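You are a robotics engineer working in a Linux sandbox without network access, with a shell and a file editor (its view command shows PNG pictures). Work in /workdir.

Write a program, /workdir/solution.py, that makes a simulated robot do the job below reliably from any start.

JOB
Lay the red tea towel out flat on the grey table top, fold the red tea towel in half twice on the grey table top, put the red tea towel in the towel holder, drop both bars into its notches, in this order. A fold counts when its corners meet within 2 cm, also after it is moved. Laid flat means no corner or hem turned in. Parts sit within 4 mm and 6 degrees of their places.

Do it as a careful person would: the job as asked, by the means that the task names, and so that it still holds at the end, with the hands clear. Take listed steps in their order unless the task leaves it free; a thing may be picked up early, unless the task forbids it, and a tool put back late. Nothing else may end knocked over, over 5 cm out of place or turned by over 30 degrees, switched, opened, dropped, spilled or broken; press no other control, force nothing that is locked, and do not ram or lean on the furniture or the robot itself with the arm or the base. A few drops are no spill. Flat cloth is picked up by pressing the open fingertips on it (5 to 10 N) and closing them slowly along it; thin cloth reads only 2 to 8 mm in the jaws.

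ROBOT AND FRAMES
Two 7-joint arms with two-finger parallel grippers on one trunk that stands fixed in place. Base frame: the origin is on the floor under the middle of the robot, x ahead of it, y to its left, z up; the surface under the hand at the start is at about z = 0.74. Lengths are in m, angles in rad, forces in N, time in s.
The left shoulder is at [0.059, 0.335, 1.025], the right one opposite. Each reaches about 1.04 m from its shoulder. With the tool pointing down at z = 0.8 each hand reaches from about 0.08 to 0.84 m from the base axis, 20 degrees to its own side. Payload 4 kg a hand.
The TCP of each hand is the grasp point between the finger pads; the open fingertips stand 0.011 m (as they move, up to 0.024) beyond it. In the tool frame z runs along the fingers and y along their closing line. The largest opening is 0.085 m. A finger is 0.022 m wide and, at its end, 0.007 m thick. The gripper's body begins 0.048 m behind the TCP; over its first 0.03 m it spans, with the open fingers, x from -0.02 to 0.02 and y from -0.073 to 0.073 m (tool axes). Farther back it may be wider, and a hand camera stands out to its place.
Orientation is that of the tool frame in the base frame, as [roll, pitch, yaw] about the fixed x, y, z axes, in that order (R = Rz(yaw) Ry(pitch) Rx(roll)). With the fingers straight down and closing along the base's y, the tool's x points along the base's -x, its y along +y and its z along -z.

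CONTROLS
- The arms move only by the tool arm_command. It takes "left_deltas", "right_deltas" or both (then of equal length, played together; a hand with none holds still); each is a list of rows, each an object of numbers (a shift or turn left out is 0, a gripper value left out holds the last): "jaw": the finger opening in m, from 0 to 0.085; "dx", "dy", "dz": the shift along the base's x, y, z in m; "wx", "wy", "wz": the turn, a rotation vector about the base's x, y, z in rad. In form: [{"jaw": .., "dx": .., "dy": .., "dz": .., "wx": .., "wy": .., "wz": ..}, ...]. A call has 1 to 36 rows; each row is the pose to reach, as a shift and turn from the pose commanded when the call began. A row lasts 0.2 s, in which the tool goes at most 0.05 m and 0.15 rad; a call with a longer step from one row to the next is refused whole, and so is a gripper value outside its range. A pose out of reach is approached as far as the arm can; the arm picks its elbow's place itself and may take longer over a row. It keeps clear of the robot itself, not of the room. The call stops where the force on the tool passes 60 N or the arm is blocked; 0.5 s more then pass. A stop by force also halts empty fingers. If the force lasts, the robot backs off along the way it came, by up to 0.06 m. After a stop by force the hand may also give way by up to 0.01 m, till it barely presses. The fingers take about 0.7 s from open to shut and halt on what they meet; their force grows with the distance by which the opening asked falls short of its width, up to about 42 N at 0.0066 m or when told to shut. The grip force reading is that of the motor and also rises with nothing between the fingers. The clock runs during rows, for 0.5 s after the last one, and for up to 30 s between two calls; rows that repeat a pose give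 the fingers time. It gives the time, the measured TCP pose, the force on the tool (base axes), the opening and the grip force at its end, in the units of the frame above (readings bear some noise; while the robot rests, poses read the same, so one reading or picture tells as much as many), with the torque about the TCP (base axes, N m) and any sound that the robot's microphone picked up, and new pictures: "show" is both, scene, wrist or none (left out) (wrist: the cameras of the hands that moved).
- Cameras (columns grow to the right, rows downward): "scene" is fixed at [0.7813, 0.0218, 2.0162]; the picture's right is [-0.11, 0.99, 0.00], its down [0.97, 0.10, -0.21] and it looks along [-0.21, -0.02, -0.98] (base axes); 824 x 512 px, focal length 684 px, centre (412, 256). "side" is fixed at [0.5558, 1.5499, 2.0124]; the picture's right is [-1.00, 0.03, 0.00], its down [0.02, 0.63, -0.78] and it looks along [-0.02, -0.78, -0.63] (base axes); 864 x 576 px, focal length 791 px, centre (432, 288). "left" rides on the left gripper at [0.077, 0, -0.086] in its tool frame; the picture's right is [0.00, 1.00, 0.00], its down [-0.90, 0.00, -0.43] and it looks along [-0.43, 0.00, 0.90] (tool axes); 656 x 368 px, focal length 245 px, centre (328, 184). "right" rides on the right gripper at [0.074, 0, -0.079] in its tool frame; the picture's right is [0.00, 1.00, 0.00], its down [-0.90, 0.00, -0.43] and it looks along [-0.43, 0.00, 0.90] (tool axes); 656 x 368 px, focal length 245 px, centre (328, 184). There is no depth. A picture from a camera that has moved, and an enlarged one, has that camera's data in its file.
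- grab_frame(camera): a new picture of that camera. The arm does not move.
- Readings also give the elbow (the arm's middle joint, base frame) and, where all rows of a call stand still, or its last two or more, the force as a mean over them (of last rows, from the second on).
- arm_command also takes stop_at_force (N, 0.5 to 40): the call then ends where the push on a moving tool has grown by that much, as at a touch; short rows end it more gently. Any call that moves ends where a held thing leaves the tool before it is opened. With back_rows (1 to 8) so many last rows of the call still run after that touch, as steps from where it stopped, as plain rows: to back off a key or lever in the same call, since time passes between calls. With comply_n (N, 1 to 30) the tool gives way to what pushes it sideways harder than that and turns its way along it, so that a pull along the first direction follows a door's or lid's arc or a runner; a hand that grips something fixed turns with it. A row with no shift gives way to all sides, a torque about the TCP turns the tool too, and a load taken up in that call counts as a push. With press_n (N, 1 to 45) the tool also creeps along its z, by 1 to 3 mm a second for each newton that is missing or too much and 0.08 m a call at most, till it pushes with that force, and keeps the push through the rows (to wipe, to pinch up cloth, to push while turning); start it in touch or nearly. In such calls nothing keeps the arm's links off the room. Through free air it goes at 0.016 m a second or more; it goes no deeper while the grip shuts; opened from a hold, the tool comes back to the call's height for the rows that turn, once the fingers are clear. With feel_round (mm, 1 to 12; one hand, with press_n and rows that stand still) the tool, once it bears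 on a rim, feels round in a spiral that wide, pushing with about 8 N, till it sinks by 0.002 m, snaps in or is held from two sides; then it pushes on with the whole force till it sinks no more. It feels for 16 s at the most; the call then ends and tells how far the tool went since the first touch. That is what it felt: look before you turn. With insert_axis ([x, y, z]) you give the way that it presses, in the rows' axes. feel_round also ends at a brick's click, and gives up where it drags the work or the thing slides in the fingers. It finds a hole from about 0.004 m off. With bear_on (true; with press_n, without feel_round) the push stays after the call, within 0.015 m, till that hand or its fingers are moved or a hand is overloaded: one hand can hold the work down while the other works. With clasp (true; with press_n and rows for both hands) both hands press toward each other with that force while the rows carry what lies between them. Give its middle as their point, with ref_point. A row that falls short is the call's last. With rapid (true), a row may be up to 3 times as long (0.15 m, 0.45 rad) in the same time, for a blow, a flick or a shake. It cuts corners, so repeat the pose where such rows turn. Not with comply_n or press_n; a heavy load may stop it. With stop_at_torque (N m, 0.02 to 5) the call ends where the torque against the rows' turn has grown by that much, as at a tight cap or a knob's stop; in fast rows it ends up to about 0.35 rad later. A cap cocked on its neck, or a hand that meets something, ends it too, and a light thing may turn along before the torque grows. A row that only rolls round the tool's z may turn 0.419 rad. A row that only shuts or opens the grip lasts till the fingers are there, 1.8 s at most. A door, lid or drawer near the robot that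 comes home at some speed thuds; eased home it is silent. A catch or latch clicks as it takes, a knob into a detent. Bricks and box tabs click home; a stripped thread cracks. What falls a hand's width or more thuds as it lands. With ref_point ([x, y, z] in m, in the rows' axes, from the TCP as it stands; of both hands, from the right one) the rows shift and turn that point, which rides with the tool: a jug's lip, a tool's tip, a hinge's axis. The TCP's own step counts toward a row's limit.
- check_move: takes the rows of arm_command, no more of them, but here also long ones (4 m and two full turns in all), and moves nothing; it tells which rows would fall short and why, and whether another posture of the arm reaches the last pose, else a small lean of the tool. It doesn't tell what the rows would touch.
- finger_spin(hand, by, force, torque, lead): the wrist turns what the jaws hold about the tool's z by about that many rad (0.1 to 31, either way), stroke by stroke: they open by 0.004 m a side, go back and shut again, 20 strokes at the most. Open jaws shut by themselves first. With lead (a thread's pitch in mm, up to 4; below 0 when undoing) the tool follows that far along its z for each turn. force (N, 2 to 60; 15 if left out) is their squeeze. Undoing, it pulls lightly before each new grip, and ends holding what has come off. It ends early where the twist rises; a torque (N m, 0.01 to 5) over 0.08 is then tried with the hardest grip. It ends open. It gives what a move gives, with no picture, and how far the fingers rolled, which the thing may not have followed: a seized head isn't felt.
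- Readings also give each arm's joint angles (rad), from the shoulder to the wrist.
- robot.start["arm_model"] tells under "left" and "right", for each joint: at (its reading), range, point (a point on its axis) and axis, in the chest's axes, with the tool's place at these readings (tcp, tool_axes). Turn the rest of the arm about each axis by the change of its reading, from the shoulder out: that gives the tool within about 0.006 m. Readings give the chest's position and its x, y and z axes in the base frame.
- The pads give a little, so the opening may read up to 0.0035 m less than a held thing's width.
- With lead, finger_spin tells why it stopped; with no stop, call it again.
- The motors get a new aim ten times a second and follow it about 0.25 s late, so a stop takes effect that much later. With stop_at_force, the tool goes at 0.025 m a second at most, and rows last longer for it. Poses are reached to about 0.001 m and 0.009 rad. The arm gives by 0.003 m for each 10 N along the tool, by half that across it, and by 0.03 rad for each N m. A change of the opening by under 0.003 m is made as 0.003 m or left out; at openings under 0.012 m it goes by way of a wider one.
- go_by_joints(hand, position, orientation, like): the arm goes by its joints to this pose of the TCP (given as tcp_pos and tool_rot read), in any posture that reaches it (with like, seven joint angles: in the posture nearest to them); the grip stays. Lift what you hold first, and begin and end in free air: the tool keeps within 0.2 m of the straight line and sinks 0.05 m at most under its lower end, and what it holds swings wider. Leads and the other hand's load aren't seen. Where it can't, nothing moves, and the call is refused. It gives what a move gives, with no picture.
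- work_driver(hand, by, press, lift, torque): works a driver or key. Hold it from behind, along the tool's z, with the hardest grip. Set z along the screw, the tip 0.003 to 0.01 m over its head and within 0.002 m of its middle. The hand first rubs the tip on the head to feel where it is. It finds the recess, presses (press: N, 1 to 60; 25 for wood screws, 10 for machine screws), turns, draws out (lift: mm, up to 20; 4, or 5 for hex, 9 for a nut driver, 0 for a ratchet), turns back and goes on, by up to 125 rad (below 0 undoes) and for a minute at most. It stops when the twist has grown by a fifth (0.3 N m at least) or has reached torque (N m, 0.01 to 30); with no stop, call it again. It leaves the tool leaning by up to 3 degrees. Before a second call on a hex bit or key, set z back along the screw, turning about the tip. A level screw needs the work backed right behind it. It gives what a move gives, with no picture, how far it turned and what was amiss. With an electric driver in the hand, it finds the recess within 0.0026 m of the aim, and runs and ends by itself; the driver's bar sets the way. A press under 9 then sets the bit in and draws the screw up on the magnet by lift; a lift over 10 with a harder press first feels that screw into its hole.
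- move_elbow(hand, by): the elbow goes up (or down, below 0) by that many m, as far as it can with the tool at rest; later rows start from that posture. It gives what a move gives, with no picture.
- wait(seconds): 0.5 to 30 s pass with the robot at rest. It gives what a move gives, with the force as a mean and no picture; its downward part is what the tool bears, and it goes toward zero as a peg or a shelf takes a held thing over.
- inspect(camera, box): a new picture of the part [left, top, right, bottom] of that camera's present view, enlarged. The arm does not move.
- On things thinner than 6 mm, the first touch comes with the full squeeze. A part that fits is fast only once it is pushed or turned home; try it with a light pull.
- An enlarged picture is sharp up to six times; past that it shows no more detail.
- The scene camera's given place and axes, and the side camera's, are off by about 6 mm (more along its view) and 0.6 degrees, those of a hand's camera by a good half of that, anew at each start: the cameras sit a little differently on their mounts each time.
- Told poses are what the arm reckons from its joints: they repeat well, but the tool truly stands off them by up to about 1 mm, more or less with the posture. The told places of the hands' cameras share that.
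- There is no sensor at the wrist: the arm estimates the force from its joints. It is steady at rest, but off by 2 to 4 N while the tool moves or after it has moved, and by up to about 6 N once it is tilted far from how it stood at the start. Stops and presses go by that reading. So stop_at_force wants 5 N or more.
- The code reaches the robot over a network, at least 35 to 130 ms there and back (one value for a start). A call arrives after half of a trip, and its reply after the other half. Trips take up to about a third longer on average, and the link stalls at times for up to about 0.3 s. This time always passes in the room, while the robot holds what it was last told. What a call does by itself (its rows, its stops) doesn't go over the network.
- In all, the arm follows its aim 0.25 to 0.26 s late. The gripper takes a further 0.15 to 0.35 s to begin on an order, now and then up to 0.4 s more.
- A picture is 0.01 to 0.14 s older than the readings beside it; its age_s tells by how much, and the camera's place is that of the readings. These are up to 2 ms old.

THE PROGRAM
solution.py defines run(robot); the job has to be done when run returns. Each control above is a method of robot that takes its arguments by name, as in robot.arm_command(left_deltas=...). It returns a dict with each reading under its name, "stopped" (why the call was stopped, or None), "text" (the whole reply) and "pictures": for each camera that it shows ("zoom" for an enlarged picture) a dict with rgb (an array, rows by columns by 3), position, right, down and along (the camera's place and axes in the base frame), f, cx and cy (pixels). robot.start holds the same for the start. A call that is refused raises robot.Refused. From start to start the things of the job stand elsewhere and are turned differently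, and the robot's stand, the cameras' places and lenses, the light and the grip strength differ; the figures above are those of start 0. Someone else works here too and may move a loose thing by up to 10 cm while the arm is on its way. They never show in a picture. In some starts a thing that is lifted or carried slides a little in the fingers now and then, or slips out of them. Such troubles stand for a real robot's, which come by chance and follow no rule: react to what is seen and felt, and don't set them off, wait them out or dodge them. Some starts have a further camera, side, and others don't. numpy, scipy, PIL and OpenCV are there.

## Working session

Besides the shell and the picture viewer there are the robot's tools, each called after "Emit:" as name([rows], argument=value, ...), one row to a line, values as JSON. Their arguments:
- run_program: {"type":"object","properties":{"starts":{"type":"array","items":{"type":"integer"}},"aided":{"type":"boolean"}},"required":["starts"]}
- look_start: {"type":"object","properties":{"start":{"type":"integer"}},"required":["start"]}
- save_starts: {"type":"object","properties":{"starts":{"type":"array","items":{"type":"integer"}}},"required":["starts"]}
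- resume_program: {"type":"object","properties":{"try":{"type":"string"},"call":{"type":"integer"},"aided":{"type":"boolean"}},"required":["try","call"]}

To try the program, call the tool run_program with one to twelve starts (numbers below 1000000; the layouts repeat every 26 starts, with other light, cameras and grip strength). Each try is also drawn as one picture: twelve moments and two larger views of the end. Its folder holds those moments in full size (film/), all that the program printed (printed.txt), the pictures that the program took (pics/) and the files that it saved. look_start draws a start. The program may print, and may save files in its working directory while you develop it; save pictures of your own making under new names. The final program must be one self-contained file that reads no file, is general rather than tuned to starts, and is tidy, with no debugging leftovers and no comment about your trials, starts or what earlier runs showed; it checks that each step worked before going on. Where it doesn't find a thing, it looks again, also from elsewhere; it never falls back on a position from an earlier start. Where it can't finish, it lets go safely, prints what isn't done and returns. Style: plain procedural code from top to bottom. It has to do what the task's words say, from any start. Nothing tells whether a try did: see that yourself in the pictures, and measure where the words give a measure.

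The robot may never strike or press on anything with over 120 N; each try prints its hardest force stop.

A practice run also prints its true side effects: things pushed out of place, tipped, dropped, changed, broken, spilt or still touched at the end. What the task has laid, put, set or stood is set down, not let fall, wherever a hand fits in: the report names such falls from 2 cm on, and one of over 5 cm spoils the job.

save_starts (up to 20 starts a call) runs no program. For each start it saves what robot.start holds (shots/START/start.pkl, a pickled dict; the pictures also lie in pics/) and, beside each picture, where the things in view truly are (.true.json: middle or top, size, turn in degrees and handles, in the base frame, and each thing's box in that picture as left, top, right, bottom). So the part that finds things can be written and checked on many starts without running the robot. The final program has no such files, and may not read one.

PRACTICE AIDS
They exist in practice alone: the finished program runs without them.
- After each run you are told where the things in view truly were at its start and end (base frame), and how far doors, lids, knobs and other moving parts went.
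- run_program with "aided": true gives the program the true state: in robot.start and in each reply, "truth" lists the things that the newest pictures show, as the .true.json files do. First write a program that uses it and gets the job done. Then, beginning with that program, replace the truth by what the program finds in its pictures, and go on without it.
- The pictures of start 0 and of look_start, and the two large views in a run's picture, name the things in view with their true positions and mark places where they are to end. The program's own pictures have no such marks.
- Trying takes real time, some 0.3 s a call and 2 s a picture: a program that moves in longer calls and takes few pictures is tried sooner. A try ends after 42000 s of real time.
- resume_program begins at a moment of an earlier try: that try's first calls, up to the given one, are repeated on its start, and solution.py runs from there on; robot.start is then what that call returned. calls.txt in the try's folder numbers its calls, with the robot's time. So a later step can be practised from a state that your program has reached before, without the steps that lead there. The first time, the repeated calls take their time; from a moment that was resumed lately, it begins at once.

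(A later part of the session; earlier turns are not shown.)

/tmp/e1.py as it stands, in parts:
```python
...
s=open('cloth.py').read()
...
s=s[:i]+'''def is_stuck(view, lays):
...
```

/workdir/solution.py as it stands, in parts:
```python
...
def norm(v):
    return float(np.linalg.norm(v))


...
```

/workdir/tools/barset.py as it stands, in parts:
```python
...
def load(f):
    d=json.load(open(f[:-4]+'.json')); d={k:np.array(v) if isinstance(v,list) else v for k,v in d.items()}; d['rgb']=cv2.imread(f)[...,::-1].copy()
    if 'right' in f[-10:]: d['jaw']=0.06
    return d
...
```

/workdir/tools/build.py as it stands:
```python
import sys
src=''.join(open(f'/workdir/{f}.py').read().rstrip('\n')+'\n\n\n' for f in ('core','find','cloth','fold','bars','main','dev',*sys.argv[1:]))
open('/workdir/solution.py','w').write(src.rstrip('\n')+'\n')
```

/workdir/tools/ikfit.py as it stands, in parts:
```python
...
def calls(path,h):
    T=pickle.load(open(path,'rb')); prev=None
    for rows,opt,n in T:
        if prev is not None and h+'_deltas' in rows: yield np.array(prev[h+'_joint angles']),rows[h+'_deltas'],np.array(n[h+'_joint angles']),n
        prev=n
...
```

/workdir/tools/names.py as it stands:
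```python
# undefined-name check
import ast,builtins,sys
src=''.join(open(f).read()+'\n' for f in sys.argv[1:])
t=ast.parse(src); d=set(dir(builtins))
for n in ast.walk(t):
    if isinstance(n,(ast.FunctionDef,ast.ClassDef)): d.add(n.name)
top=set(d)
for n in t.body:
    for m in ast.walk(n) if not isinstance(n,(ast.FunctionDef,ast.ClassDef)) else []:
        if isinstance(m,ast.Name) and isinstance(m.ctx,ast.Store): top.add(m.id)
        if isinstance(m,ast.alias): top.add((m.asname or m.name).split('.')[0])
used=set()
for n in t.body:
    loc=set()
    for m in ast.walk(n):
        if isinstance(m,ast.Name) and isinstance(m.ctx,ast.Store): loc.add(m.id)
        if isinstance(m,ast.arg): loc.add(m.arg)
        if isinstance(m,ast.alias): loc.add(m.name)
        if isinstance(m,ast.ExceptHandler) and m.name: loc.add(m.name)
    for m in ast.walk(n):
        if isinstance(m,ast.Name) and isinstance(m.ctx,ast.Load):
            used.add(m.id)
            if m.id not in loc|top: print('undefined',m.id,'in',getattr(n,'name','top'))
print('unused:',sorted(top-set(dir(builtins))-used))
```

```bash
cd /workdir; cat > tools/replay.py <<'EOF'
# plays recorded readings and pictures to solution.py and compares its rows with the recorded ones
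import sys,re,json,glob,pickle,cv2,numpy as np,time
d=sys.argv[1]; n=int(d.split('start')[-1]); G={}
exec(compile(open('/workdir/solution.py').read(),'solution.py','exec'),G)
TR=pickle.load(open(d+'/joints.pkl','rb')); calls=[l.split() for l in open(d+'/calls.txt')]
log=open(d+'/log.txt').read(); W={float(m[0]):(float(m[1]),float(m[2])) for m in re.findall(r'\] t=([\d.]+) .*?w=([\d.]+) .*?w=([\d.]+) ',log)}
class End(BaseException): pass
def pics(k):
    out={}
    for f in glob.glob(f'{d}/pics/{k:03d}_*.json'):
        p={a:np.array(b) if isinstance(b,list) else b for a,b in json.load(open(f)).items()}; p['rgb']=cv2.imread(f[:-4]+'png')[...,::-1].copy(); out[f.split('_')[-1][:-5]]=p
    return out
class R:
    class Refused(Exception): pass
    def __init__(s):
        s.start=pickle.load(open(f'/workdir/shots/{n%26}/start.pkl','rb')); s.start['pictures']=pics(0); s.now=dict(s.start); s.k=0; s.a=0; s.worst=0; s.jaw={}; s.bars=False
    def next(s,kind):
        while s.k<len(calls) and calls[s.k][3]=='inspect' and kind!='inspect': s.k+=1
        if s.k>=len(calls): raise End('end of record')
        if calls[s.k][3]!=kind: raise End(f'call {s.k+1}: {kind} instead of {calls[s.k]}')
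        s.k+=1; s.now={**s.now,'pictures':pics(s.k),'time_s':float(calls[s.k-1][1]),'stopped':None}; return s.now
    def grab_frame(s,camera): return s.next('grab_frame')
    def inspect(s,camera,box): return s.next('inspect')
    def go_by_joints(s,hand,position,orientation,like):
        r=s.next('go_by_joints'); r.update({hand+'_joint angles':like,hand+'_tcp_pos':position,hand+'_tool_rot':orientation}); return r
    def arm_command(s,**k):
        r=s.next('arm_command')
        if s.a>=len(TR): raise End('end of record')
        rows,opt,read=TR[s.a]; s.a+=1; r.update(read)
        if set(rows)!={x for x in k if x.endswith('deltas')}: raise End(f'call {s.k}: other hands at {r["time_s"]}')
        for h,key in enumerate(('left_deltas','right_deltas')):
            if key in rows:
                e=max(abs(rows[key][-1][x]-k[key][-1][x])*(0.2 if x[0]=='w' else 1) for x in rows[key][-1]); s.worst=max(s.worst,e)
                if e>0.02: raise End(f'call {s.k}: rows differ by {e:.3f} at {r["time_s"]}')
                j=k[key][-1].get('jaw'); name=key[:-7]+'_width'
                if j is not None: r[name]=j if j>0 else 0.013 if s.bars else 0.0024
                if j==0 and r['time_s'] in W: r[name]=W[r['time_s']][h]
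        return r
r=R(); db=G['drop_bars']
def drop_bars(): r.bars=True; db()
G['drop_bars']=drop_bars
if len(sys.argv)>2:
    f=G[sys.argv[2]]
    def forced(*a): f(*a); G[sys.argv[2]]=f; raise G['Retry']('forced')
    G[sys.argv[2]]=forced
G['SETBACKS']=(G['Retry'],)
t=time.process_time()
try: G['run'](r)
except End as e: print(e)
print(d,'calls',r.k,'of',len(calls),'t',r.now['time_s'],'worst %.4f'%r.worst,'cpu %.0f'%(time.process_time()-t))
EOF
(timeout 280 python3 tools/replay.py keep083/083_start10; timeout 200 python3 tools/replay.py keep083/083_start9 ) > /tmp/r1.txt 2>&1 & (timeout 280 python3 tools/replay.py keep083/083_start0 check_in_holder;  timeout 200 python3 tools/replay.py keep083/083_start30) > /tmp/r2.txt 2>&1; wait; cat /tmp/r1.txt /tmp/r2.txt | cut -c1-220
```

```text
call 3: grab_frame instead of ['3', '15.3', 's', 'arm_command']
keep083/083_start10 calls 2 of 150 t 11.2 worst 0.0000 cpu 0
call 3: grab_frame instead of ['3', '15.4', 's', 'arm_command']
keep083/083_start9 calls 2 of 210 t 11.4 worst 0.0000 cpu 0
call 4: grab_frame instead of ['4', '13.5', 's', 'arm_command']
keep083/083_start0 calls 3 of 198 t 9.4 worst 0.0011 cpu 0
call 1: rows differ by 0.165 at 8.1
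keep083/083_start30 calls 1 of 203 t 8.1 worst 0.1655 cpu 0
```

```bash
cd /workdir; ls keep083/083_start10/pics | grep json | head -16 | tr '\n' ' '; python3 - <<'EOF'
s=open('tools/replay.py').read()
s=s.replace("class R:","FILES=sorted(glob.glob(d+'/pics/*.json'),key=lambda f:f.split('/')[-1]); NUM=sorted({int(f.split('/')[-1].split('_')[0]) for f in FILES})[1:]\nclass R:")
s=s.replace("kind!='inspect': s.k+=1","kind!='inspect': s.k+=1; NUM.pop(0)")
s=s.replace("def next(s,kind):","def next(s,kind,show=False):").replace("'pictures':pics(s.k)","'pictures':pics(NUM.pop(0)) if NUM and (show or kind in ('inspect','grab_frame')) else {}")
s=s.replace("r=s.next('arm_command')","r=s.next('arm_command','show' in k)")
open('tools/replay.py','w').write(s)
EOF
(timeout 280 python3 tools/replay.py keep083/083_start10; timeout 200 python3 tools/replay.py keep083/083_start9 ) > /tmp/r1.txt 2>&1 & (timeout 280 python3 tools/replay.py keep083/083_start0 check_in_holder;  timeout 200 python3 tools/replay.py keep083/083_start16) > /tmp/r2.txt 2>&1; wait; cat /tmp/r1.txt /tmp/r2.txt | cut -c1-220
```

```text
000_left.json 000_right.json 000_scene.json 000_side.json 001_left.json 001_right.json 003_right.json 004_left.json 004_right.json 007_right.json 013_right.json 021_left.json 021_right.json 023_left.json 028_left.json 039_left.json The towel lies folded in the holder, and both bars sit in their notches.
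keep083/083_start10 calls 150 of 150 t 366.3 worst 0.0022 cpu 12
call 53: other hands at 146.2
keep083/083_start9 calls 53 of 210 t 146.2 worst 0.0013 cpu 4
The towel is begun again at 272 s: forced
The towel is begun again at 548 s: the layers of the first fold do not lie on each other
end of record
keep083/083_start0 calls 198 of 198 t 572.9 worst 0.0034 cpu 11
The towel is begun again at 316 s: the layers of the second fold do not lie on each other
call 186: rows differ by 0.153 at 541.9
keep083/083_start16 calls 186 of 193 t 541.9 worst 0.1527 cpu 10
```

```bash
cd /workdir; sed -i 's/^TIME_ALLOWED, TIME_TO_FINISH = .*/TIME_ALLOWED, TIME_TO_FINISH = 1480.0, 260.0/' solution.py
(timeout 200 python3 tools/replay.py keep083/083_start7 check_stack; timeout 200 python3 tools/replay.py keep083/083_start14 ) > /tmp/r1.txt 2>&1 & (timeout 200 python3 tools/replay.py keep083/083_start12 check_stack;  timeout 200 python3 tools/replay.py keep083/083_start19) > /tmp/r2.txt 2>&1; wait; cat /tmp/r1.txt /tmp/r2.txt | cut -c1-200; python3 tools/names.py solution.py; grep -n 'open(\|pickle\|truth\|#' solution.py | grep -v 'def \|MORPH' | cut -c1-150; sed -n '/^def smooth/,/^def is_flat/p;/^def stand_up/,/^def take_bar/p' solution.py; cp solution.py tools/solution_084.py; df -h /workdir | tail -1
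```

```text
call 13: rows differ by 0.025 at 43.6
keep083/083_start7 calls 13 of 203 t 43.6 worst 0.0250 cpu 1
call 58: other hands at 156.9
keep083/083_start14 calls 58 of 213 t 156.9 worst 0.0012 cpu 4
The towel is begun again at 282 s: forced
call 114: arm_command instead of ['114', '313.2', 's', 'go_by_joints']
keep083/083_start12 calls 113 of 205 t 310.5 worst 0.0010 cpu 7
call 77: rows differ by 0.160 at 219.8
keep083/083_start19 calls 77 of 204 t 219.8 worst 0.1600 cpu 5
unused: []
12:# The robot. A hand's body is taken as balls (x, y, z, radius), given in the tool's axes from the shut fingertips.
26:# The sizes of the table, the towel, the holder and a bar, and the part of the room in which they are sought.
33:# The least opening of a firm pinch, how far from its end the doubled towel is held, and the height of a stroking fingertip.
35:# How high a bar is carried, and the tilt that stands it up from its side.
37:# The second fold: the right hand's swing (ahead, back, height, turn, lean), and the landing (way left, both heights, tilt).
41:# The seconds after which the job is given up, and how many of them are kept for the steps after the laying out.
44:# What is known: the newest readings, each hand's state, the cameras' mounts, and where the table and the holder are.
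56:# A picture that defeats a fit is met like any other setback, with a new look.
60:# ---------------------------------------------------------------- geometry
112:# ---------------------------------------------------------------- reach
155:# ---------------------------------------------------------------- the arms' postures
254:# ---------------------------------------------------------------- moving
384:# ---------------------------------------------------------------- seeing
589:# ---------------------------------------------------------------- finding the table, the holder and the bars
742:# ---------------------------------------------------------------- handling cloth
1233:# ---------------------------------------------------------------- folding
1505:# ---------------------------------------------------------------- the bars
1760:# ---------------------------------------------------------------- the job
def smooth(hand, corner, middle):
    """Holds the towel's middle down with the other hand and strokes outward over a turned-in corner, to open it."""
    holder, spot = OTHER[hand], middle - [0.0, SIDE[hand] * 0.03]
    start, end, back = (corner["point"] + inset * corner["inward"] for inset in (0.075, 0.002, 0.018))
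    move({holder: [fingertip(holder, spot, height) for height in (0.15, 0.15, 0.02, 0.006)],
          hand: [fingertip(hand, start + [0.0, SIDE[hand] * 0.06], 0.15), fingertip(hand, start, 0.05)]}, speed=0.2)
    play({holder: [S[holder]] * 5}, press_n=8, bear_on=True)
    move({hand: [fingertip(hand, xy, height)
                 for xy, height in ((start, 0.012), (start, GLIDE), (end, GLIDE), (back, 0.02), (back, 0.05))]}, speed=0.12)
    move({h: {"tip": at(S[h]["tip"], 0.15)} for h in HANDS})


def is_flat(box, lays):
def stand_up(bar, yaw, offset, pitch):
    """Carries a bar that lay on its side to the free part of the table, tilts it past its tipping point and sets it down."""
    spot, outward = np.r_[spare_place(), math.pi / 2, 0.0, 0.0], np.array([1.0, 0.0, 0.0])
    level = bar_grip(spot, 1.5 * math.pi, offset, pitch, CARRY)
    tilted = yaw_and_lean(turn([0.0, -TILT, 0.0]) @ tool_axes(level["yaw"], level["lean"]), level["yaw"])
    move({"right": [lifted(bar, yaw, offset, pitch), level, {**tilted, "tip": at(level["tip"], 0.034)}]}, speed=0.12)
    check_bar_held()
    lower({"tip": at(level["tip"], 0.01)})
    tip, held = S["right"]["tip"], width("right")
    move({"right": [{"jaw": held + 0.004}, {}, {}, {}]})
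    move({"right": [{"tip": tip - 0.012 * outward + 0.006 * UP, "jaw": held + 0.014}, {"tip": tip - 0.04 * outward + 0.02 * UP},
                    {"tip": at(tip - 0.06 * outward, 0.12)}]}, speed=0.06)
    go_home()


def take_bar(bar, yaw, offset, pitch, blocked):
/dev/vda        252G   19G   63G  24% /
```

```bash
mkdir -p /tmp/rp && cd /tmp/rp && sed 's#/workdir/solution.py#/workdir/keep083/083_start7/solution.py#' /workdir/tools/replay.py > rp.py && timeout 200 python3 rp.py /workdir/keep083/083_start7 2>&1 | tail -3 | cut -c1-200
```

```text
call 13: rows differ by 0.025 at 43.6
/workdir/keep083/083_start7 calls 13 of 203 t 43.6 worst 0.0250 cpu 2
```

Emit:
run_program(starts=[20,21,22,23,24,25,53,57,60,67,70,84])

```text
start 20: the program ran to its end; ended at 1026 s after 397 calls; force stops 0; side effects: none; picture: runs/084_start20/film.png
truly, at the start (base frame, m): red tea towel middle [0.581, 0.161, 0.766], its own corners [[0.586, 0.253, 0.752], [0.482, 0.173, 0.741], [0.492, 0.06, 0.774], [0.738, 0.224, 0.742]], 20% lying open; grey table top top [0.728, -0.024, 0.74], turned -90.0 degrees; towel holder top [0.668, -0.324, 0.748], turned -90.0 degrees; dark wooden bar middle [0.431, -0.306, 0.751], turned 180.0 degrees; dark wooden bar middle [0.502, -0.367, 0.751], turned 179.0 degrees; towel holder middle [0.668, -0.324, 0.77], turned -90.0 degrees
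truly, at the end (base frame, m): red tea towel middle [0.676, -0.314, 0.753], its own corners [[0.59, -0.197, 0.762], [0.599, -0.207, 0.758], [0.59, -0.198, 0.757], [0.602, -0.197, 0.753]], 25% lying open; grey table top top [0.728, -0.024, 0.74], turned -90.0 degrees; towel holder top [0.668, -0.324, 0.748], turned -90.0 degrees; dark wooden bar middle [0.667, -0.394, 0.793], turned 90.0 degrees; dark wooden bar middle [0.67, -0.254, 0.793], turned 90.0 degrees; scrap dish middle [0.493, 0.584, 0.751], turned -90.0 degrees; towel holder middle [0.668, -0.324, 0.77], turned -90.0 degrees
A lift ended early at 202 s: stopped in row 4 (left hand): the held thing left the tool
The towel is begun again at 337 s: the corners of the second fold do not meet
The towel is begun again at 690 s: the corners of the second fold do not meet
The towel lies folded in the holder, and both bars sit in their notches.

start 21: the program ran to its end; ended at 720 s after 283 calls; force stops 0; side effects: none; picture: runs/084_start21/film.png
truly, at the start (base frame, m): red tea towel middle [0.621, 0.122, 0.767], its own corners [[0.643, 0.207, 0.744], [0.535, 0.137, 0.743], [0.573, 0.095, 0.779], [0.776, 0.141, 0.741]], 18% lying open; grey table top top [0.678, -0.074, 0.74], turned -90.0 degrees; towel holder top [0.618, -0.374, 0.748], turned -90.0 degrees; dark wooden bar middle [0.365, -0.333, 0.751], turned -177.0 degrees; dark wooden bar middle [0.437, -0.407, 0.751], turned -173.0 degrees; towel holder middle [0.618, -0.374, 0.77], turned -90.0 degrees
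truly, at the end (base frame, m): red tea towel middle [0.62, -0.363, 0.751], its own corners [[0.542, -0.242, 0.754], [0.546, -0.243, 0.752], [0.538, -0.244, 0.755], [0.54, -0.242, 0.756]], 26% lying open; grey table top top [0.678, -0.074, 0.74], turned -90.0 degrees; towel holder top [0.618, -0.374, 0.748], turned -90.0 degrees; dark wooden bar middle [0.619, -0.443, 0.793], turned -90.0 degrees; dark wooden bar middle [0.619, -0.303, 0.793], turned -90.0 degrees; scrap dish middle [0.443, 0.534, 0.751], turned -90.0 degrees; ribbed cover nut middle [0.568, 0.674, 0.852], turned -90.0 degrees; towel holder middle [0.618, -0.374, 0.77], turned -90.0 degrees
The towel is begun again at 341 s: the corners of the second fold do not meet
A lift ended early at 366 s: stopped in row 3 (left hand): the held thing left the tool
The towel lies folded in the holder, and both bars sit in their notches.

start 22: the program ran to its end; ended at 374 s after 147 calls; force stops 0; side effects: none; picture: runs/084_start22/film.png
truly, at the start (base frame, m): red tea towel middle [0.498, -0.313, 0.765], its own corners [[0.528, -0.234, 0.744], [0.397, -0.269, 0.741], [0.468, -0.354, 0.776], [0.647, -0.274, 0.741]], 19% lying open; grey table top top [0.578, -0.474, 0.74], turned -90.0 degrees; towel holder top [0.518, -0.774, 0.748], turned -90.0 degrees; dark wooden bar middle [0.263, -0.726, 0.751], turned -180.0 degrees; dark wooden bar middle [0.348, -0.784, 0.751], turned 177.0 degrees; tap handle middle [0.428, 0.274, 0.892], turned -90.0 degrees; ribbed cover nut middle [0.468, 0.274, 0.852], turned -90.0 degrees; scrap dish middle [0.343, 0.134, 0.751], turned -90.0 degrees; towel holder middle [0.518, -0.774, 0.77], turned -90.0 degrees; leaflet middle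 [0.747, 0.274, 0.873], turned -90.0 degrees
truly, at the end (base frame, m): red tea towel middle [0.519, -0.766, 0.752], its own corners [[0.437, -0.644, 0.758], [0.441, -0.642, 0.754], [0.441, -0.644, 0.75], [0.443, -0.645, 0.749]], 26% lying open; grey table top top [0.578, -0.474, 0.74], turned -90.0 degrees; towel holder top [0.518, -0.774, 0.748], turned -90.0 degrees; dark wooden bar middle [0.516, -0.844, 0.793], turned -90.0 degrees; dark wooden bar middle [0.517, -0.704, 0.793], turned 90.0 degrees; scrap dish middle [0.343, 0.134, 0.751], turned -90.0 degrees; towel holder middle [0.518, -0.774, 0.77], turned -90.0 degrees; leaflet middle [0.747, 0.274, 0.873], turned -90.0 degrees
The towel lies folded in the holder, and both bars sit in their notches.

start 23: the program ran to its end; ended at 343 s after 134 calls; force stops 0; side effects: none; picture: runs/084_start23/film.png
truly, at the start (base frame, m): red tea towel middle [0.587, -0.291, 0.763], its own corners [[0.545, -0.202, 0.742], [0.501, -0.305, 0.743], [0.585, -0.445, 0.741], [0.704, -0.187, 0.741]], 21% lying open; grey table top top [0.678, -0.474, 0.74], turned -90.0 degrees; towel holder top [0.618, -0.774, 0.748], turned -90.0 degrees; dark wooden bar middle [0.381, -0.81, 0.751], turned -179.0 degrees; dark wooden bar middle [0.43, -0.769, 0.751], turned -178.0 degrees; scrap dish middle [0.443, 0.134, 0.751], turned -90.0 degrees; towel holder middle [0.618, -0.774, 0.77], turned -90.0 degrees; tap handle middle [0.529, 0.274, 0.892], turned -90.0 degrees; ribbed cover nut middle [0.568, 0.274, 0.852], turned -90.0 degrees
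truly, at the end (base frame, m): red tea towel middle [0.622, -0.767, 0.752], its own corners [[0.55, -0.646, 0.751], [0.551, -0.644, 0.749], [0.541, -0.646, 0.761], [0.543, -0.644, 0.755]], 26% lying open; grey table top top [0.678, -0.474, 0.74], turned -90.0 degrees; towel holder top [0.618, -0.774, 0.748], turned -90.0 degrees; dark wooden bar middle [0.617, -0.704, 0.793], turned -90.0 degrees; dark wooden bar middle [0.618, -0.845, 0.793], turned -90.0 degrees; scrap dish middle [0.443, 0.134, 0.751], turned -90.0 degrees; towel holder middle [0.618, -0.774, 0.77], turned -90.0 degrees
A lift ended early at 127 s: stopped in row 4 (right hand): the held thing left the tool
The towel lies folded in the holder, and both bars sit in their notches.

start 24: the program ran to its end; ended at 382 s after 153 calls; force stops 0; side effects: none; picture: runs/084_start24/film.png
truly, at the start (base frame, m): red tea towel middle [0.618, -0.087, 0.767], its own corners [[0.605, -0.001, 0.757], [0.529, -0.1, 0.741], [0.572, -0.21, 0.741], [0.72, 0.02, 0.742]], 19% lying open; grey table top top [0.728, -0.274, 0.74], turned -90.0 degrees; towel holder top [0.668, -0.574, 0.748], turned -90.0 degrees; dark wooden bar middle [0.444, -0.447, 0.751], turned 1.0 degrees; dark wooden bar middle [0.507, -0.553, 0.751], turned 179.0 degrees
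truly, at the end (base frame, m): red tea towel middle [0.671, -0.567, 0.751], its own corners [[0.596, -0.446, 0.75], [0.6, -0.446, 0.749], [0.587, -0.448, 0.765], [0.587, -0.446, 0.757]], 26% lying open; grey table top top [0.728, -0.274, 0.74], turned -90.0 degrees; towel holder top [0.668, -0.574, 0.748], turned -90.0 degrees; dark wooden bar middle [0.668, -0.643, 0.793], turned 90.0 degrees; dark wooden bar middle [0.667, -0.503, 0.793], turned 90.0 degrees; tap handle middle [0.579, 0.474, 0.892], turned -90.0 degrees; ribbed cover nut middle [0.618, 0.474, 0.852], turned -90.0 degrees; scrap dish middle [0.493, 0.334, 0.751], turned -90.0 degrees; towel holder middle [0.668, -0.574, 0.77], turned -90.0 degrees; scaled cartridge middle [0.567, 0.619, 0.774], turned -90.0 degrees
The towel lies folded in the holder, and both bars sit in their notches.

start 25: the program ran to its end; ended at 1234 s after 446 calls; force stops 0; side effects: none; picture: runs/084_start25/film.png
truly, at the start (base frame, m): red tea towel middle [0.494, -0.124, 0.764], its own corners [[0.444, -0.038, 0.741], [0.407, -0.148, 0.741], [0.468, -0.167, 0.756], [0.618, -0.025, 0.742]], 18% lying open; grey table top top [0.578, -0.324, 0.74], turned -90.0 degrees; towel holder top [0.518, -0.624, 0.748], turned -90.0 degrees; dark wooden bar middle [0.292, -0.668, 0.751], turned -177.0 degrees; dark wooden bar middle [0.352, -0.608, 0.751], turned -177.0 degrees; towel holder middle [0.518, -0.624, 0.77], turned -90.0 degrees
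truly, at the end (base frame, m): red tea towel middle [0.571, -0.148, 0.742], its own corners [[0.403, 0.098, 0.744], [0.716, 0.091, 0.761], [0.751, -0.389, 0.741], [0.408, -0.378, 0.757]], 92% lying open; grey table top top [0.578, -0.324, 0.74], turned -90.0 degrees; towel holder top [0.518, -0.624, 0.748], turned -90.0 degrees; dark wooden bar middle [0.292, -0.668, 0.751], turned -177.0 degrees; dark wooden bar middle [0.352, -0.608, 0.751], turned -177.0 degrees; scrap dish middle [0.343, 0.284, 0.751], turned -90.0 degrees; tap handle middle [0.429, 0.424, 0.892], turned -90.0 degrees; ribbed cover nut middle [0.468, 0.424, 0.852], turned -90.0 degrees; towel holder middle [0.518, -0.624, 0.77], turned -90.0 degrees
The towel is begun again at 320 s: the corners of the second fold do not meet
The towel is begun again at 658 s: the corners of the second fold do not meet
A lift ended early at 795 s: stopped in row 4 (right hand): the held thing left the tool
The towel is begun again at 927 s: the layers of the second fold do not lie on each other
A lift ended early at 1075 s: stopped in row 4 (right hand): the held thing left the tool
A lift ended early at 1187 s: stopped in row 4 (left hand): the held thing left the tool
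A lift ended early at 1228 s: stopped in row 4 (left hand): the held thing left the tool
Not done: laying, folding and stowing the towel; dropping the bars into their notches (the towel does not lie flat).

start 53: the program ran to its end; ended at 348 s after 139 calls; force stops 0; side effects: none; picture: runs/084_start53/film.png
truly, at the start (base frame, m): red tea towel middle [0.559, -0.349, 0.765], its own corners [[0.542, -0.246, 0.746], [0.435, -0.323, 0.741], [0.511, -0.495, 0.741], [0.708, -0.268, 0.741]], 22% lying open; grey table top top [0.678, -0.424, 0.74], turned -90.0 degrees; towel holder top [0.618, -0.724, 0.748], turned -90.0 degrees; dark wooden bar middle [0.386, -0.74, 0.751], turned -4.0 degrees; dark wooden bar middle [0.456, -0.742, 0.751], turned -179.0 degrees; scrap dish middle [0.443, 0.184, 0.751], turned -90.0 degrees
truly, at the end (base frame, m): red tea towel middle [0.619, -0.711, 0.752], its own corners [[0.538, -0.594, 0.75], [0.543, -0.594, 0.749], [0.533, -0.6, 0.765], [0.533, -0.59, 0.761]], 26% lying open; grey table top top [0.678, -0.424, 0.74], turned -90.0 degrees; towel holder top [0.618, -0.724, 0.748], turned -90.0 degrees; dark wooden bar middle [0.619, -0.794, 0.793], turned -90.0 degrees; dark wooden bar middle [0.616, -0.654, 0.793], turned -90.0 degrees; scrap dish middle [0.443, 0.184, 0.751], turned -90.0 degrees; ribbed cover nut middle [0.568, 0.324, 0.852], turned -90.0 degrees; towel holder middle [0.618, -0.724, 0.77], turned -90.0 degrees
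The towel lies folded in the holder, and both bars sit in their notches.

start 57: the program ran to its end; ended at 482 s after 194 calls; force stops 0; side effects: none; picture: runs/084_start57/film.png
truly, at the start (base frame, m): red tea towel middle [0.52, 0.228, 0.767], its own corners [[0.498, 0.309, 0.741], [0.44, 0.201, 0.742], [0.504, 0.187, 0.786], [0.647, 0.336, 0.749]], 17% lying open; grey table top top [0.678, 0.026, 0.74], turned -90.0 degrees; towel holder top [0.618, -0.274, 0.748], turned -90.0 degrees; dark wooden bar middle [0.394, -0.242, 0.751], turned 178.0 degrees; dark wooden bar middle [0.445, -0.279, 0.751], turned 179.0 degrees; towel holder middle [0.618, -0.274, 0.77], turned -90.0 degrees
truly, at the end (base frame, m): red tea towel middle [0.623, -0.263, 0.752], its own corners [[0.543, -0.14, 0.762], [0.548, -0.14, 0.754], [0.544, -0.142, 0.75], [0.548, -0.143, 0.749]], 25% lying open; grey table top top [0.678, 0.026, 0.74], turned -90.0 degrees; towel holder top [0.618, -0.274, 0.748], turned -90.0 degrees; dark wooden bar middle [0.619, -0.344, 0.793], turned 90.0 degrees; dark wooden bar middle [0.618, -0.204, 0.793], turned 90.0 degrees; scrap dish middle [0.443, 0.634, 0.751], turned -90.0 degrees; towel holder middle [0.618, -0.274, 0.77], turned -90.0 degrees
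The towel lies folded in the holder, and both bars sit in their notches.

start 60: the program ran to its end; ended at 356 s after 132 calls; force stops 0; side effects: none; picture: runs/084_start60/film.png
truly, at the start (base frame, m): red tea towel middle [0.452, -0.046, 0.768], its own corners [[0.458, 0.04, 0.741], [0.369, -0.033, 0.741], [0.373, -0.175, 0.769], [0.607, -0.019, 0.741]], 19% lying open; grey table top top [0.578, -0.174, 0.74], turned -90.0 degrees; towel holder top [0.518, -0.474, 0.748], turned -90.0 degrees; dark wooden bar middle [0.264, -0.445, 0.751], turned 178.0 degrees; dark wooden bar middle [0.332, -0.449, 0.751], turned 173.0 degrees; towel holder middle [0.518, -0.474, 0.77], turned -90.0 degrees
truly, at the end (base frame, m): red tea towel middle [0.517, -0.465, 0.752], its own corners [[0.444, -0.344, 0.749], [0.447, -0.343, 0.749], [0.431, -0.347, 0.762], [0.431, -0.345, 0.76]], 26% lying open; grey table top top [0.578, -0.174, 0.74], turned -90.0 degrees; towel holder top [0.518, -0.474, 0.748], turned -90.0 degrees; dark wooden bar middle [0.517, -0.544, 0.793], turned 90.0 degrees; dark wooden bar middle [0.517, -0.404, 0.793], turned 90.0 degrees; towel holder middle [0.518, -0.474, 0.77], turned -90.0 degrees; scrap dish middle [0.343, 0.434, 0.751], turned -90.0 degrees
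The towel lies folded in the holder, and both bars sit in their notches.

start 67: the program ran to its end; ended at 1256 s after 469 calls; force stops 0; side effects: none; picture: runs/084_start67/film.png
truly, at the start (base frame, m): red tea towel middle [0.553, 0.109, 0.761], its own corners [[0.542, 0.189, 0.741], [0.46, 0.096, 0.741], [0.48, -0.001, 0.742], [0.706, 0.151, 0.743]], 20% lying open; grey table top top [0.678, -0.074, 0.74], turned -90.0 degrees; towel holder top [0.618, -0.374, 0.748], turned -90.0 degrees; dark wooden bar middle [0.379, -0.317, 0.751], turned -173.0 degrees; dark wooden bar middle [0.456, -0.394, 0.751], turned -177.0 degrees; towel holder middle [0.618, -0.374, 0.77], turned -90.0 degrees
truly, at the end (base frame, m): red tea towel middle [0.574, 0.123, 0.745], its own corners [[0.68, -0.075, 0.768], [0.706, -0.082, 0.741], [0.699, 0.392, 0.741], [0.386, 0.268, 0.748]], 61% lying open; grey table top top [0.678, -0.074, 0.74], turned -90.0 degrees; towel holder top [0.618, -0.374, 0.748], turned -90.0 degrees; dark wooden bar middle [0.379, -0.317, 0.751], turned -173.0 degrees; dark wooden bar middle [0.456, -0.394, 0.751], turned -177.0 degrees; scrap dish middle [0.443, 0.534, 0.751], turned -90.0 degrees; leaflet middle [0.846, 0.674, 0.873], turned -90.0 degrees; towel holder middle [0.618, -0.374, 0.77], turned -90.0 degrees
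The towel is begun again at 260 s: the corners of the second fold do not meet
Laying the towel flat goes on at 288 s: stopped in row 15 (left hand): the held thing left the tool
Laying the towel flat goes on at 387 s: the towel does not open
Laying the towel flat goes on at 424 s: the towel's top layer cannot be pinched
Laying the towel flat goes on at 521 s: the towel does not open
The towel is begun again at 826 s: the corners of the first fold do not meet
A lift ended early at 965 s: stopped in row 4 (right hand): the held thing left the tool
The towel is begun again at 1135 s: the corners of the second fold do not meet
Laying the towel flat goes on at 1252 s: the towel does not open
Not done: laying, folding and stowing the towel; dropping the bars into their notches (the towel does not lie flat).

start 70: the program ran to its end; ended at 1225 s after 452 calls; force stops 0; side effects: none; picture: runs/084_start70/film.png
truly, at the start (base frame, m): red tea towel middle [0.668, 0.224, 0.764], its own corners [[0.637, 0.311, 0.741], [0.563, 0.198, 0.741], [0.614, 0.089, 0.749], [0.753, 0.318, 0.746]], 20% lying open; grey table top top [0.778, 0.026, 0.74], turned -90.0 degrees; towel holder top [0.718, -0.274, 0.748], turned -90.0 degrees; dark wooden bar middle [0.472, -0.304, 0.751], turned 178.0 degrees; dark wooden bar middle [0.541, -0.281, 0.751], turned -172.0 degrees; towel holder middle [0.718, -0.274, 0.77], turned -90.0 degrees
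truly, at the end (base frame, m): red tea towel middle [0.643, 0.213, 0.742], its own corners [[0.817, 0.454, 0.754], [0.481, 0.448, 0.756], [0.488, -0.033, 0.758], [0.814, -0.023, 0.757]], 97% lying open; grey table top top [0.778, 0.026, 0.74], turned -90.0 degrees; towel holder top [0.718, -0.274, 0.748], turned -90.0 degrees; dark wooden bar middle [0.472, -0.304, 0.751], turned 178.0 degrees; dark wooden bar middle [0.541, -0.281, 0.751], turned -172.0 degrees; towel holder middle [0.718, -0.274, 0.77], turned -90.0 degrees; leaflet middle [0.946, 0.774, 0.873], turned -90.0 degrees; tap handle middle [0.628, 0.774, 0.892], turned -90.0 degrees; ribbed cover nut middle [0.668, 0.774, 0.852], turned -90.0 degrees; scrap dish middle [0.543, 0.634, 0.751], turned -90.0 degrees
A lift ended early at 375 s: stopped in row 4 (right hand): the held thing left the tool
A lift ended early at 386 s: stopped in row 4 (right hand): the held thing left the tool
A lift ended early at 398 s: stopped in row 4 (right hand): the held thing left the tool
The towel is begun again at 402 s: the doubled towel is not firmly held
A lift ended early at 542 s: stopped in row 4 (right hand): the held thing left the tool
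A lift ended early at 559 s: stopped in row 4 (right hand): the held thing left the tool
Laying the towel flat goes on at 596 s: the towel's free end is not seen
A lift ended early at 903 s: stopped in row 4 (right hand): the held thing left the tool
A lift ended early at 1032 s: stopped in row 4 (right hand): the held thing left the tool
A lift ended early at 1043 s: stopped in row 4 (right hand): the held thing left the tool
A lift ended early at 1056 s: stopped in row 4 (right hand): the held thing left the tool
The towel is begun again at 1060 s: the doubled towel is not firmly held
Not done: laying, folding and stowing the towel; dropping the bars into their notches (the towel does not lie flat).

start 84: the program ran to its end; ended at 317 s after 124 calls; force stops 0; side effects: none; picture: runs/084_start84/film.png
truly, at the start (base frame, m): red tea towel middle [0.636, 0.252, 0.766], its own corners [[0.66, 0.335, 0.741], [0.558, 0.281, 0.747], [0.553, 0.113, 0.741], [0.783, 0.217, 0.741]], 21% lying open; grey table top top [0.778, 0.026, 0.74], turned -90.0 degrees; towel holder top [0.718, -0.274, 0.748], turned -90.0 degrees; dark wooden bar middle [0.495, -0.264, 0.751], turned -179.0 degrees; dark wooden bar middle [0.554, -0.252, 0.751], turned -178.0 degrees; towel holder middle [0.718, -0.274, 0.77], turned -90.0 degrees
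truly, at the end (base frame, m): red tea towel middle [0.718, -0.267, 0.752], its own corners [[0.636, -0.149, 0.763], [0.638, -0.148, 0.758], [0.633, -0.15, 0.75], [0.635, -0.15, 0.749]], 25% lying open; grey table top top [0.778, 0.026, 0.74], turned -90.0 degrees; towel holder top [0.718, -0.274, 0.748], turned -90.0 degrees; dark wooden bar middle [0.716, -0.344, 0.793], turned -90.0 degrees; dark wooden bar middle [0.716, -0.204, 0.793], turned -90.0 degrees; scrap dish middle [0.543, 0.634, 0.751], turned -90.0 degrees; tap handle middle [0.628, 0.774, 0.892], turned -90.0 degrees; ribbed cover nut middle [0.668, 0.774, 0.852], turned -90.0 degrees; towel holder middle [0.718, -0.274, 0.77], turned -90.0 degrees
The towel lies folded in the holder, and both bars sit in their notches.
```

```bash
cd /workdir; cmp solution.py tools/solution_084.py && echo same; mkdir -p keep084; cp -r runs/084_* keep084/; ls keep084 keep084/084_start25; stat -c '%y %n' runs/084_*/printed.txt | cut -c12-19,36-
python3 - <<'EOF'
import numpy as np,itertools
E={20:[[0.59,-0.197,0.762],[0.599,-0.207,0.758],[0.59,-0.198,0.757],[0.602,-0.197,0.753]],
21:[[0.542,-0.242,0.754],[0.546,-0.243,0.752],[0.538,-0.244,0.755],[0.54,-0.242,0.756]],
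22:[[0.437,-0.644,0.758],[0.441,-0.642,0.754],[0.441,-0.644,0.75],[0.443,-0.645,0.749]],
23:[[0.55,-0.646,0.751],[0.551,-0.644,0.749],[0.541,-0.646,0.761],[0.543,-0.644,0.755]],
24:[[0.596,-0.446,0.75],[0.6,-0.446,0.749],[0.587,-0.448,0.765],[0.587,-0.446,0.757]],
53:[[0.538,-0.594,0.75],[0.543,-0.594,0.749],[0.533,-0.6,0.765],[0.533,-0.59,0.761]],
57:[[0.543,-0.14,0.762],[0.548,-0.14,0.754],[0.544,-0.142,0.75],[0.548,-0.143,0.749]],
60:[[0.444,-0.344,0.749],[0.447,-0.343,0.749],[0.431,-0.347,0.762],[0.431,-0.345,0.76]],
84:[[0.636,-0.149,0.763],[0.638,-0.148,0.758],[0.633,-0.15,0.75],[0.635,-0.15,0.749]]}
for k,c in E.items():
    c=np.array(c); d=c[:,None]-c
    print(k,'3D %.1f'%(1000*np.linalg.norm(d,axis=2).max()),'level %.1f'%(1000*np.linalg.norm(d[...,:2],axis=2).max()),'from their middle %.1f'%(1000*np.linalg.norm(c-c.mean(0),axis=1).max()))
EOF
```

```text
same
keep084:
084_start20
084_start21
084_start22
084_start23
084_start24
084_start25
084_start53
084_start57
084_start60
084_start67
084_start70
084_start84

keep084/084_start25:
calls.txt
film
film.png
pics
printed.txt
solution.py
15:04:43 runs/084_start20/printed.txt
14:29:45 runs/084_start21/printed.txt
13:44:15 runs/084_start22/printed.txt
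13:39:19 runs/084_start23/printed.txt
13:43:21 runs/084_start24/printed.txt
15:42:37 runs/084_start25/printed.txt
13:38:00 runs/084_start53/printed.txt
13:57:34 runs/084_start57/printed.txt
13:40:34 runs/084_start60/printed.txt
15:46:26 runs/084_start67/printed.txt
15:39:53 runs/084_start70/printed.txt
13:36:14 runs/084_start84/printed.txt
20 3D 15.0 level 13.5 from their middle 8.6
21 3D 8.6 level 8.1 from their middle 5.0
22 3D 10.9 level 6.1 from their middle 6.3
23 3D 15.7 level 10.2 from their middle 8.8
24 3D 20.7 level 13.2 from their middle 11.3
53 3D 19.8 level 11.7 from their middle 11.0
57 3D 14.2 level 5.8 from their middle 8.8
60 3D 21.0 level 16.5 from their middle 10.8
84 3D 14.1 level 5.4 from their middle 8.0
```

```bash
cd /workdir; cat > tools/stages.py <<'EOF'
import glob,json,sys,numpy as np
def stages(d):
    P={}
    for f in sorted(glob.glob(d+'/pics/*.json')):
        n,c=f.split('/')[-1][:-5].split('_'); P.setdefault(int(n),{})[c]=(f[:-4]+'png',json.load(open(f)))
    N=sorted(P); out=[]
    for i,n in enumerate(N):
        p=P[n]
        if n and 'left' in p and 'right' in p and p['right'][1]['along'][1]>0.05 and p['left'][1]['along'][1]<-0.25 and p['left'][1]['position'][2]<1.03 and p['right'][1]['position'][2]<1.02 and 'left' not in P[N[min(i+1,len(N)-1)]]:
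            out.append((n,p,[P[m] for m in N[i+1:i+6]],[P[m] for m in N[i-4:i]]))
    return out
if __name__=='__main__':
    for d in sorted(glob.glob('keep084/*')): print(d,[s[0] for s in stages(d)])
EOF
python3 tools/stages.py; ls keep084/084_start25/pics | grep png | sed -n '28,60p' | tr '\n' ' '
```

```text
keep084/084_start20 [153, 299, 392]
keep084/084_start21 [152, 256]
keep084/084_start22 [133]
keep084/084_start23 [120]
keep084/084_start24 [127]
keep084/084_start25 [135, 275, 373]
keep084/084_start53 [110]
keep084/084_start57 [176]
keep084/084_start60 [116]
keep084/084_start67 [120, 476]
keep084/084_start70 []
keep084/084_start84 [109]
065_right.png 067_left.png 067_right.png 068_left.png 068_right.png 070_left.png 070_right.png 081_left.png 081_right.png 082_left.png 082_right.png 095_left.png 095_right.png 096_left.png 096_right.png 097_left.png 097_right.png 108_left.png 108_right.png 110_left.png 110_right.png 120_left.png 120_right.png 121_left.png 121_right.png 122_left.png 122_right.png 135_left.png 135_right.png 139_right.png 140_zoom.png 141_right.png 149_right.png 
```

```bash
cd /workdir; cmp solution.py tools/solution_084.py && echo same; wc -l solution.py; ls; ls keep084
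```

```text
same
1875 solution.py
bars.py
cloth.py
core.py
dev.py
devbars.py
devredo.py
devroll.py
exp.py
find.py
fold.py
keep077
keep078
keep079
keep080
keep082
keep083
keep084
main.py
mounts.txt
pics
queue.txt
runs
shots
solution.py
start0
tools
084_start20
084_start21
084_start22
084_start23
084_start24
084_start25
084_start53
084_start57
084_start60
084_start67
084_start70
084_start84
```

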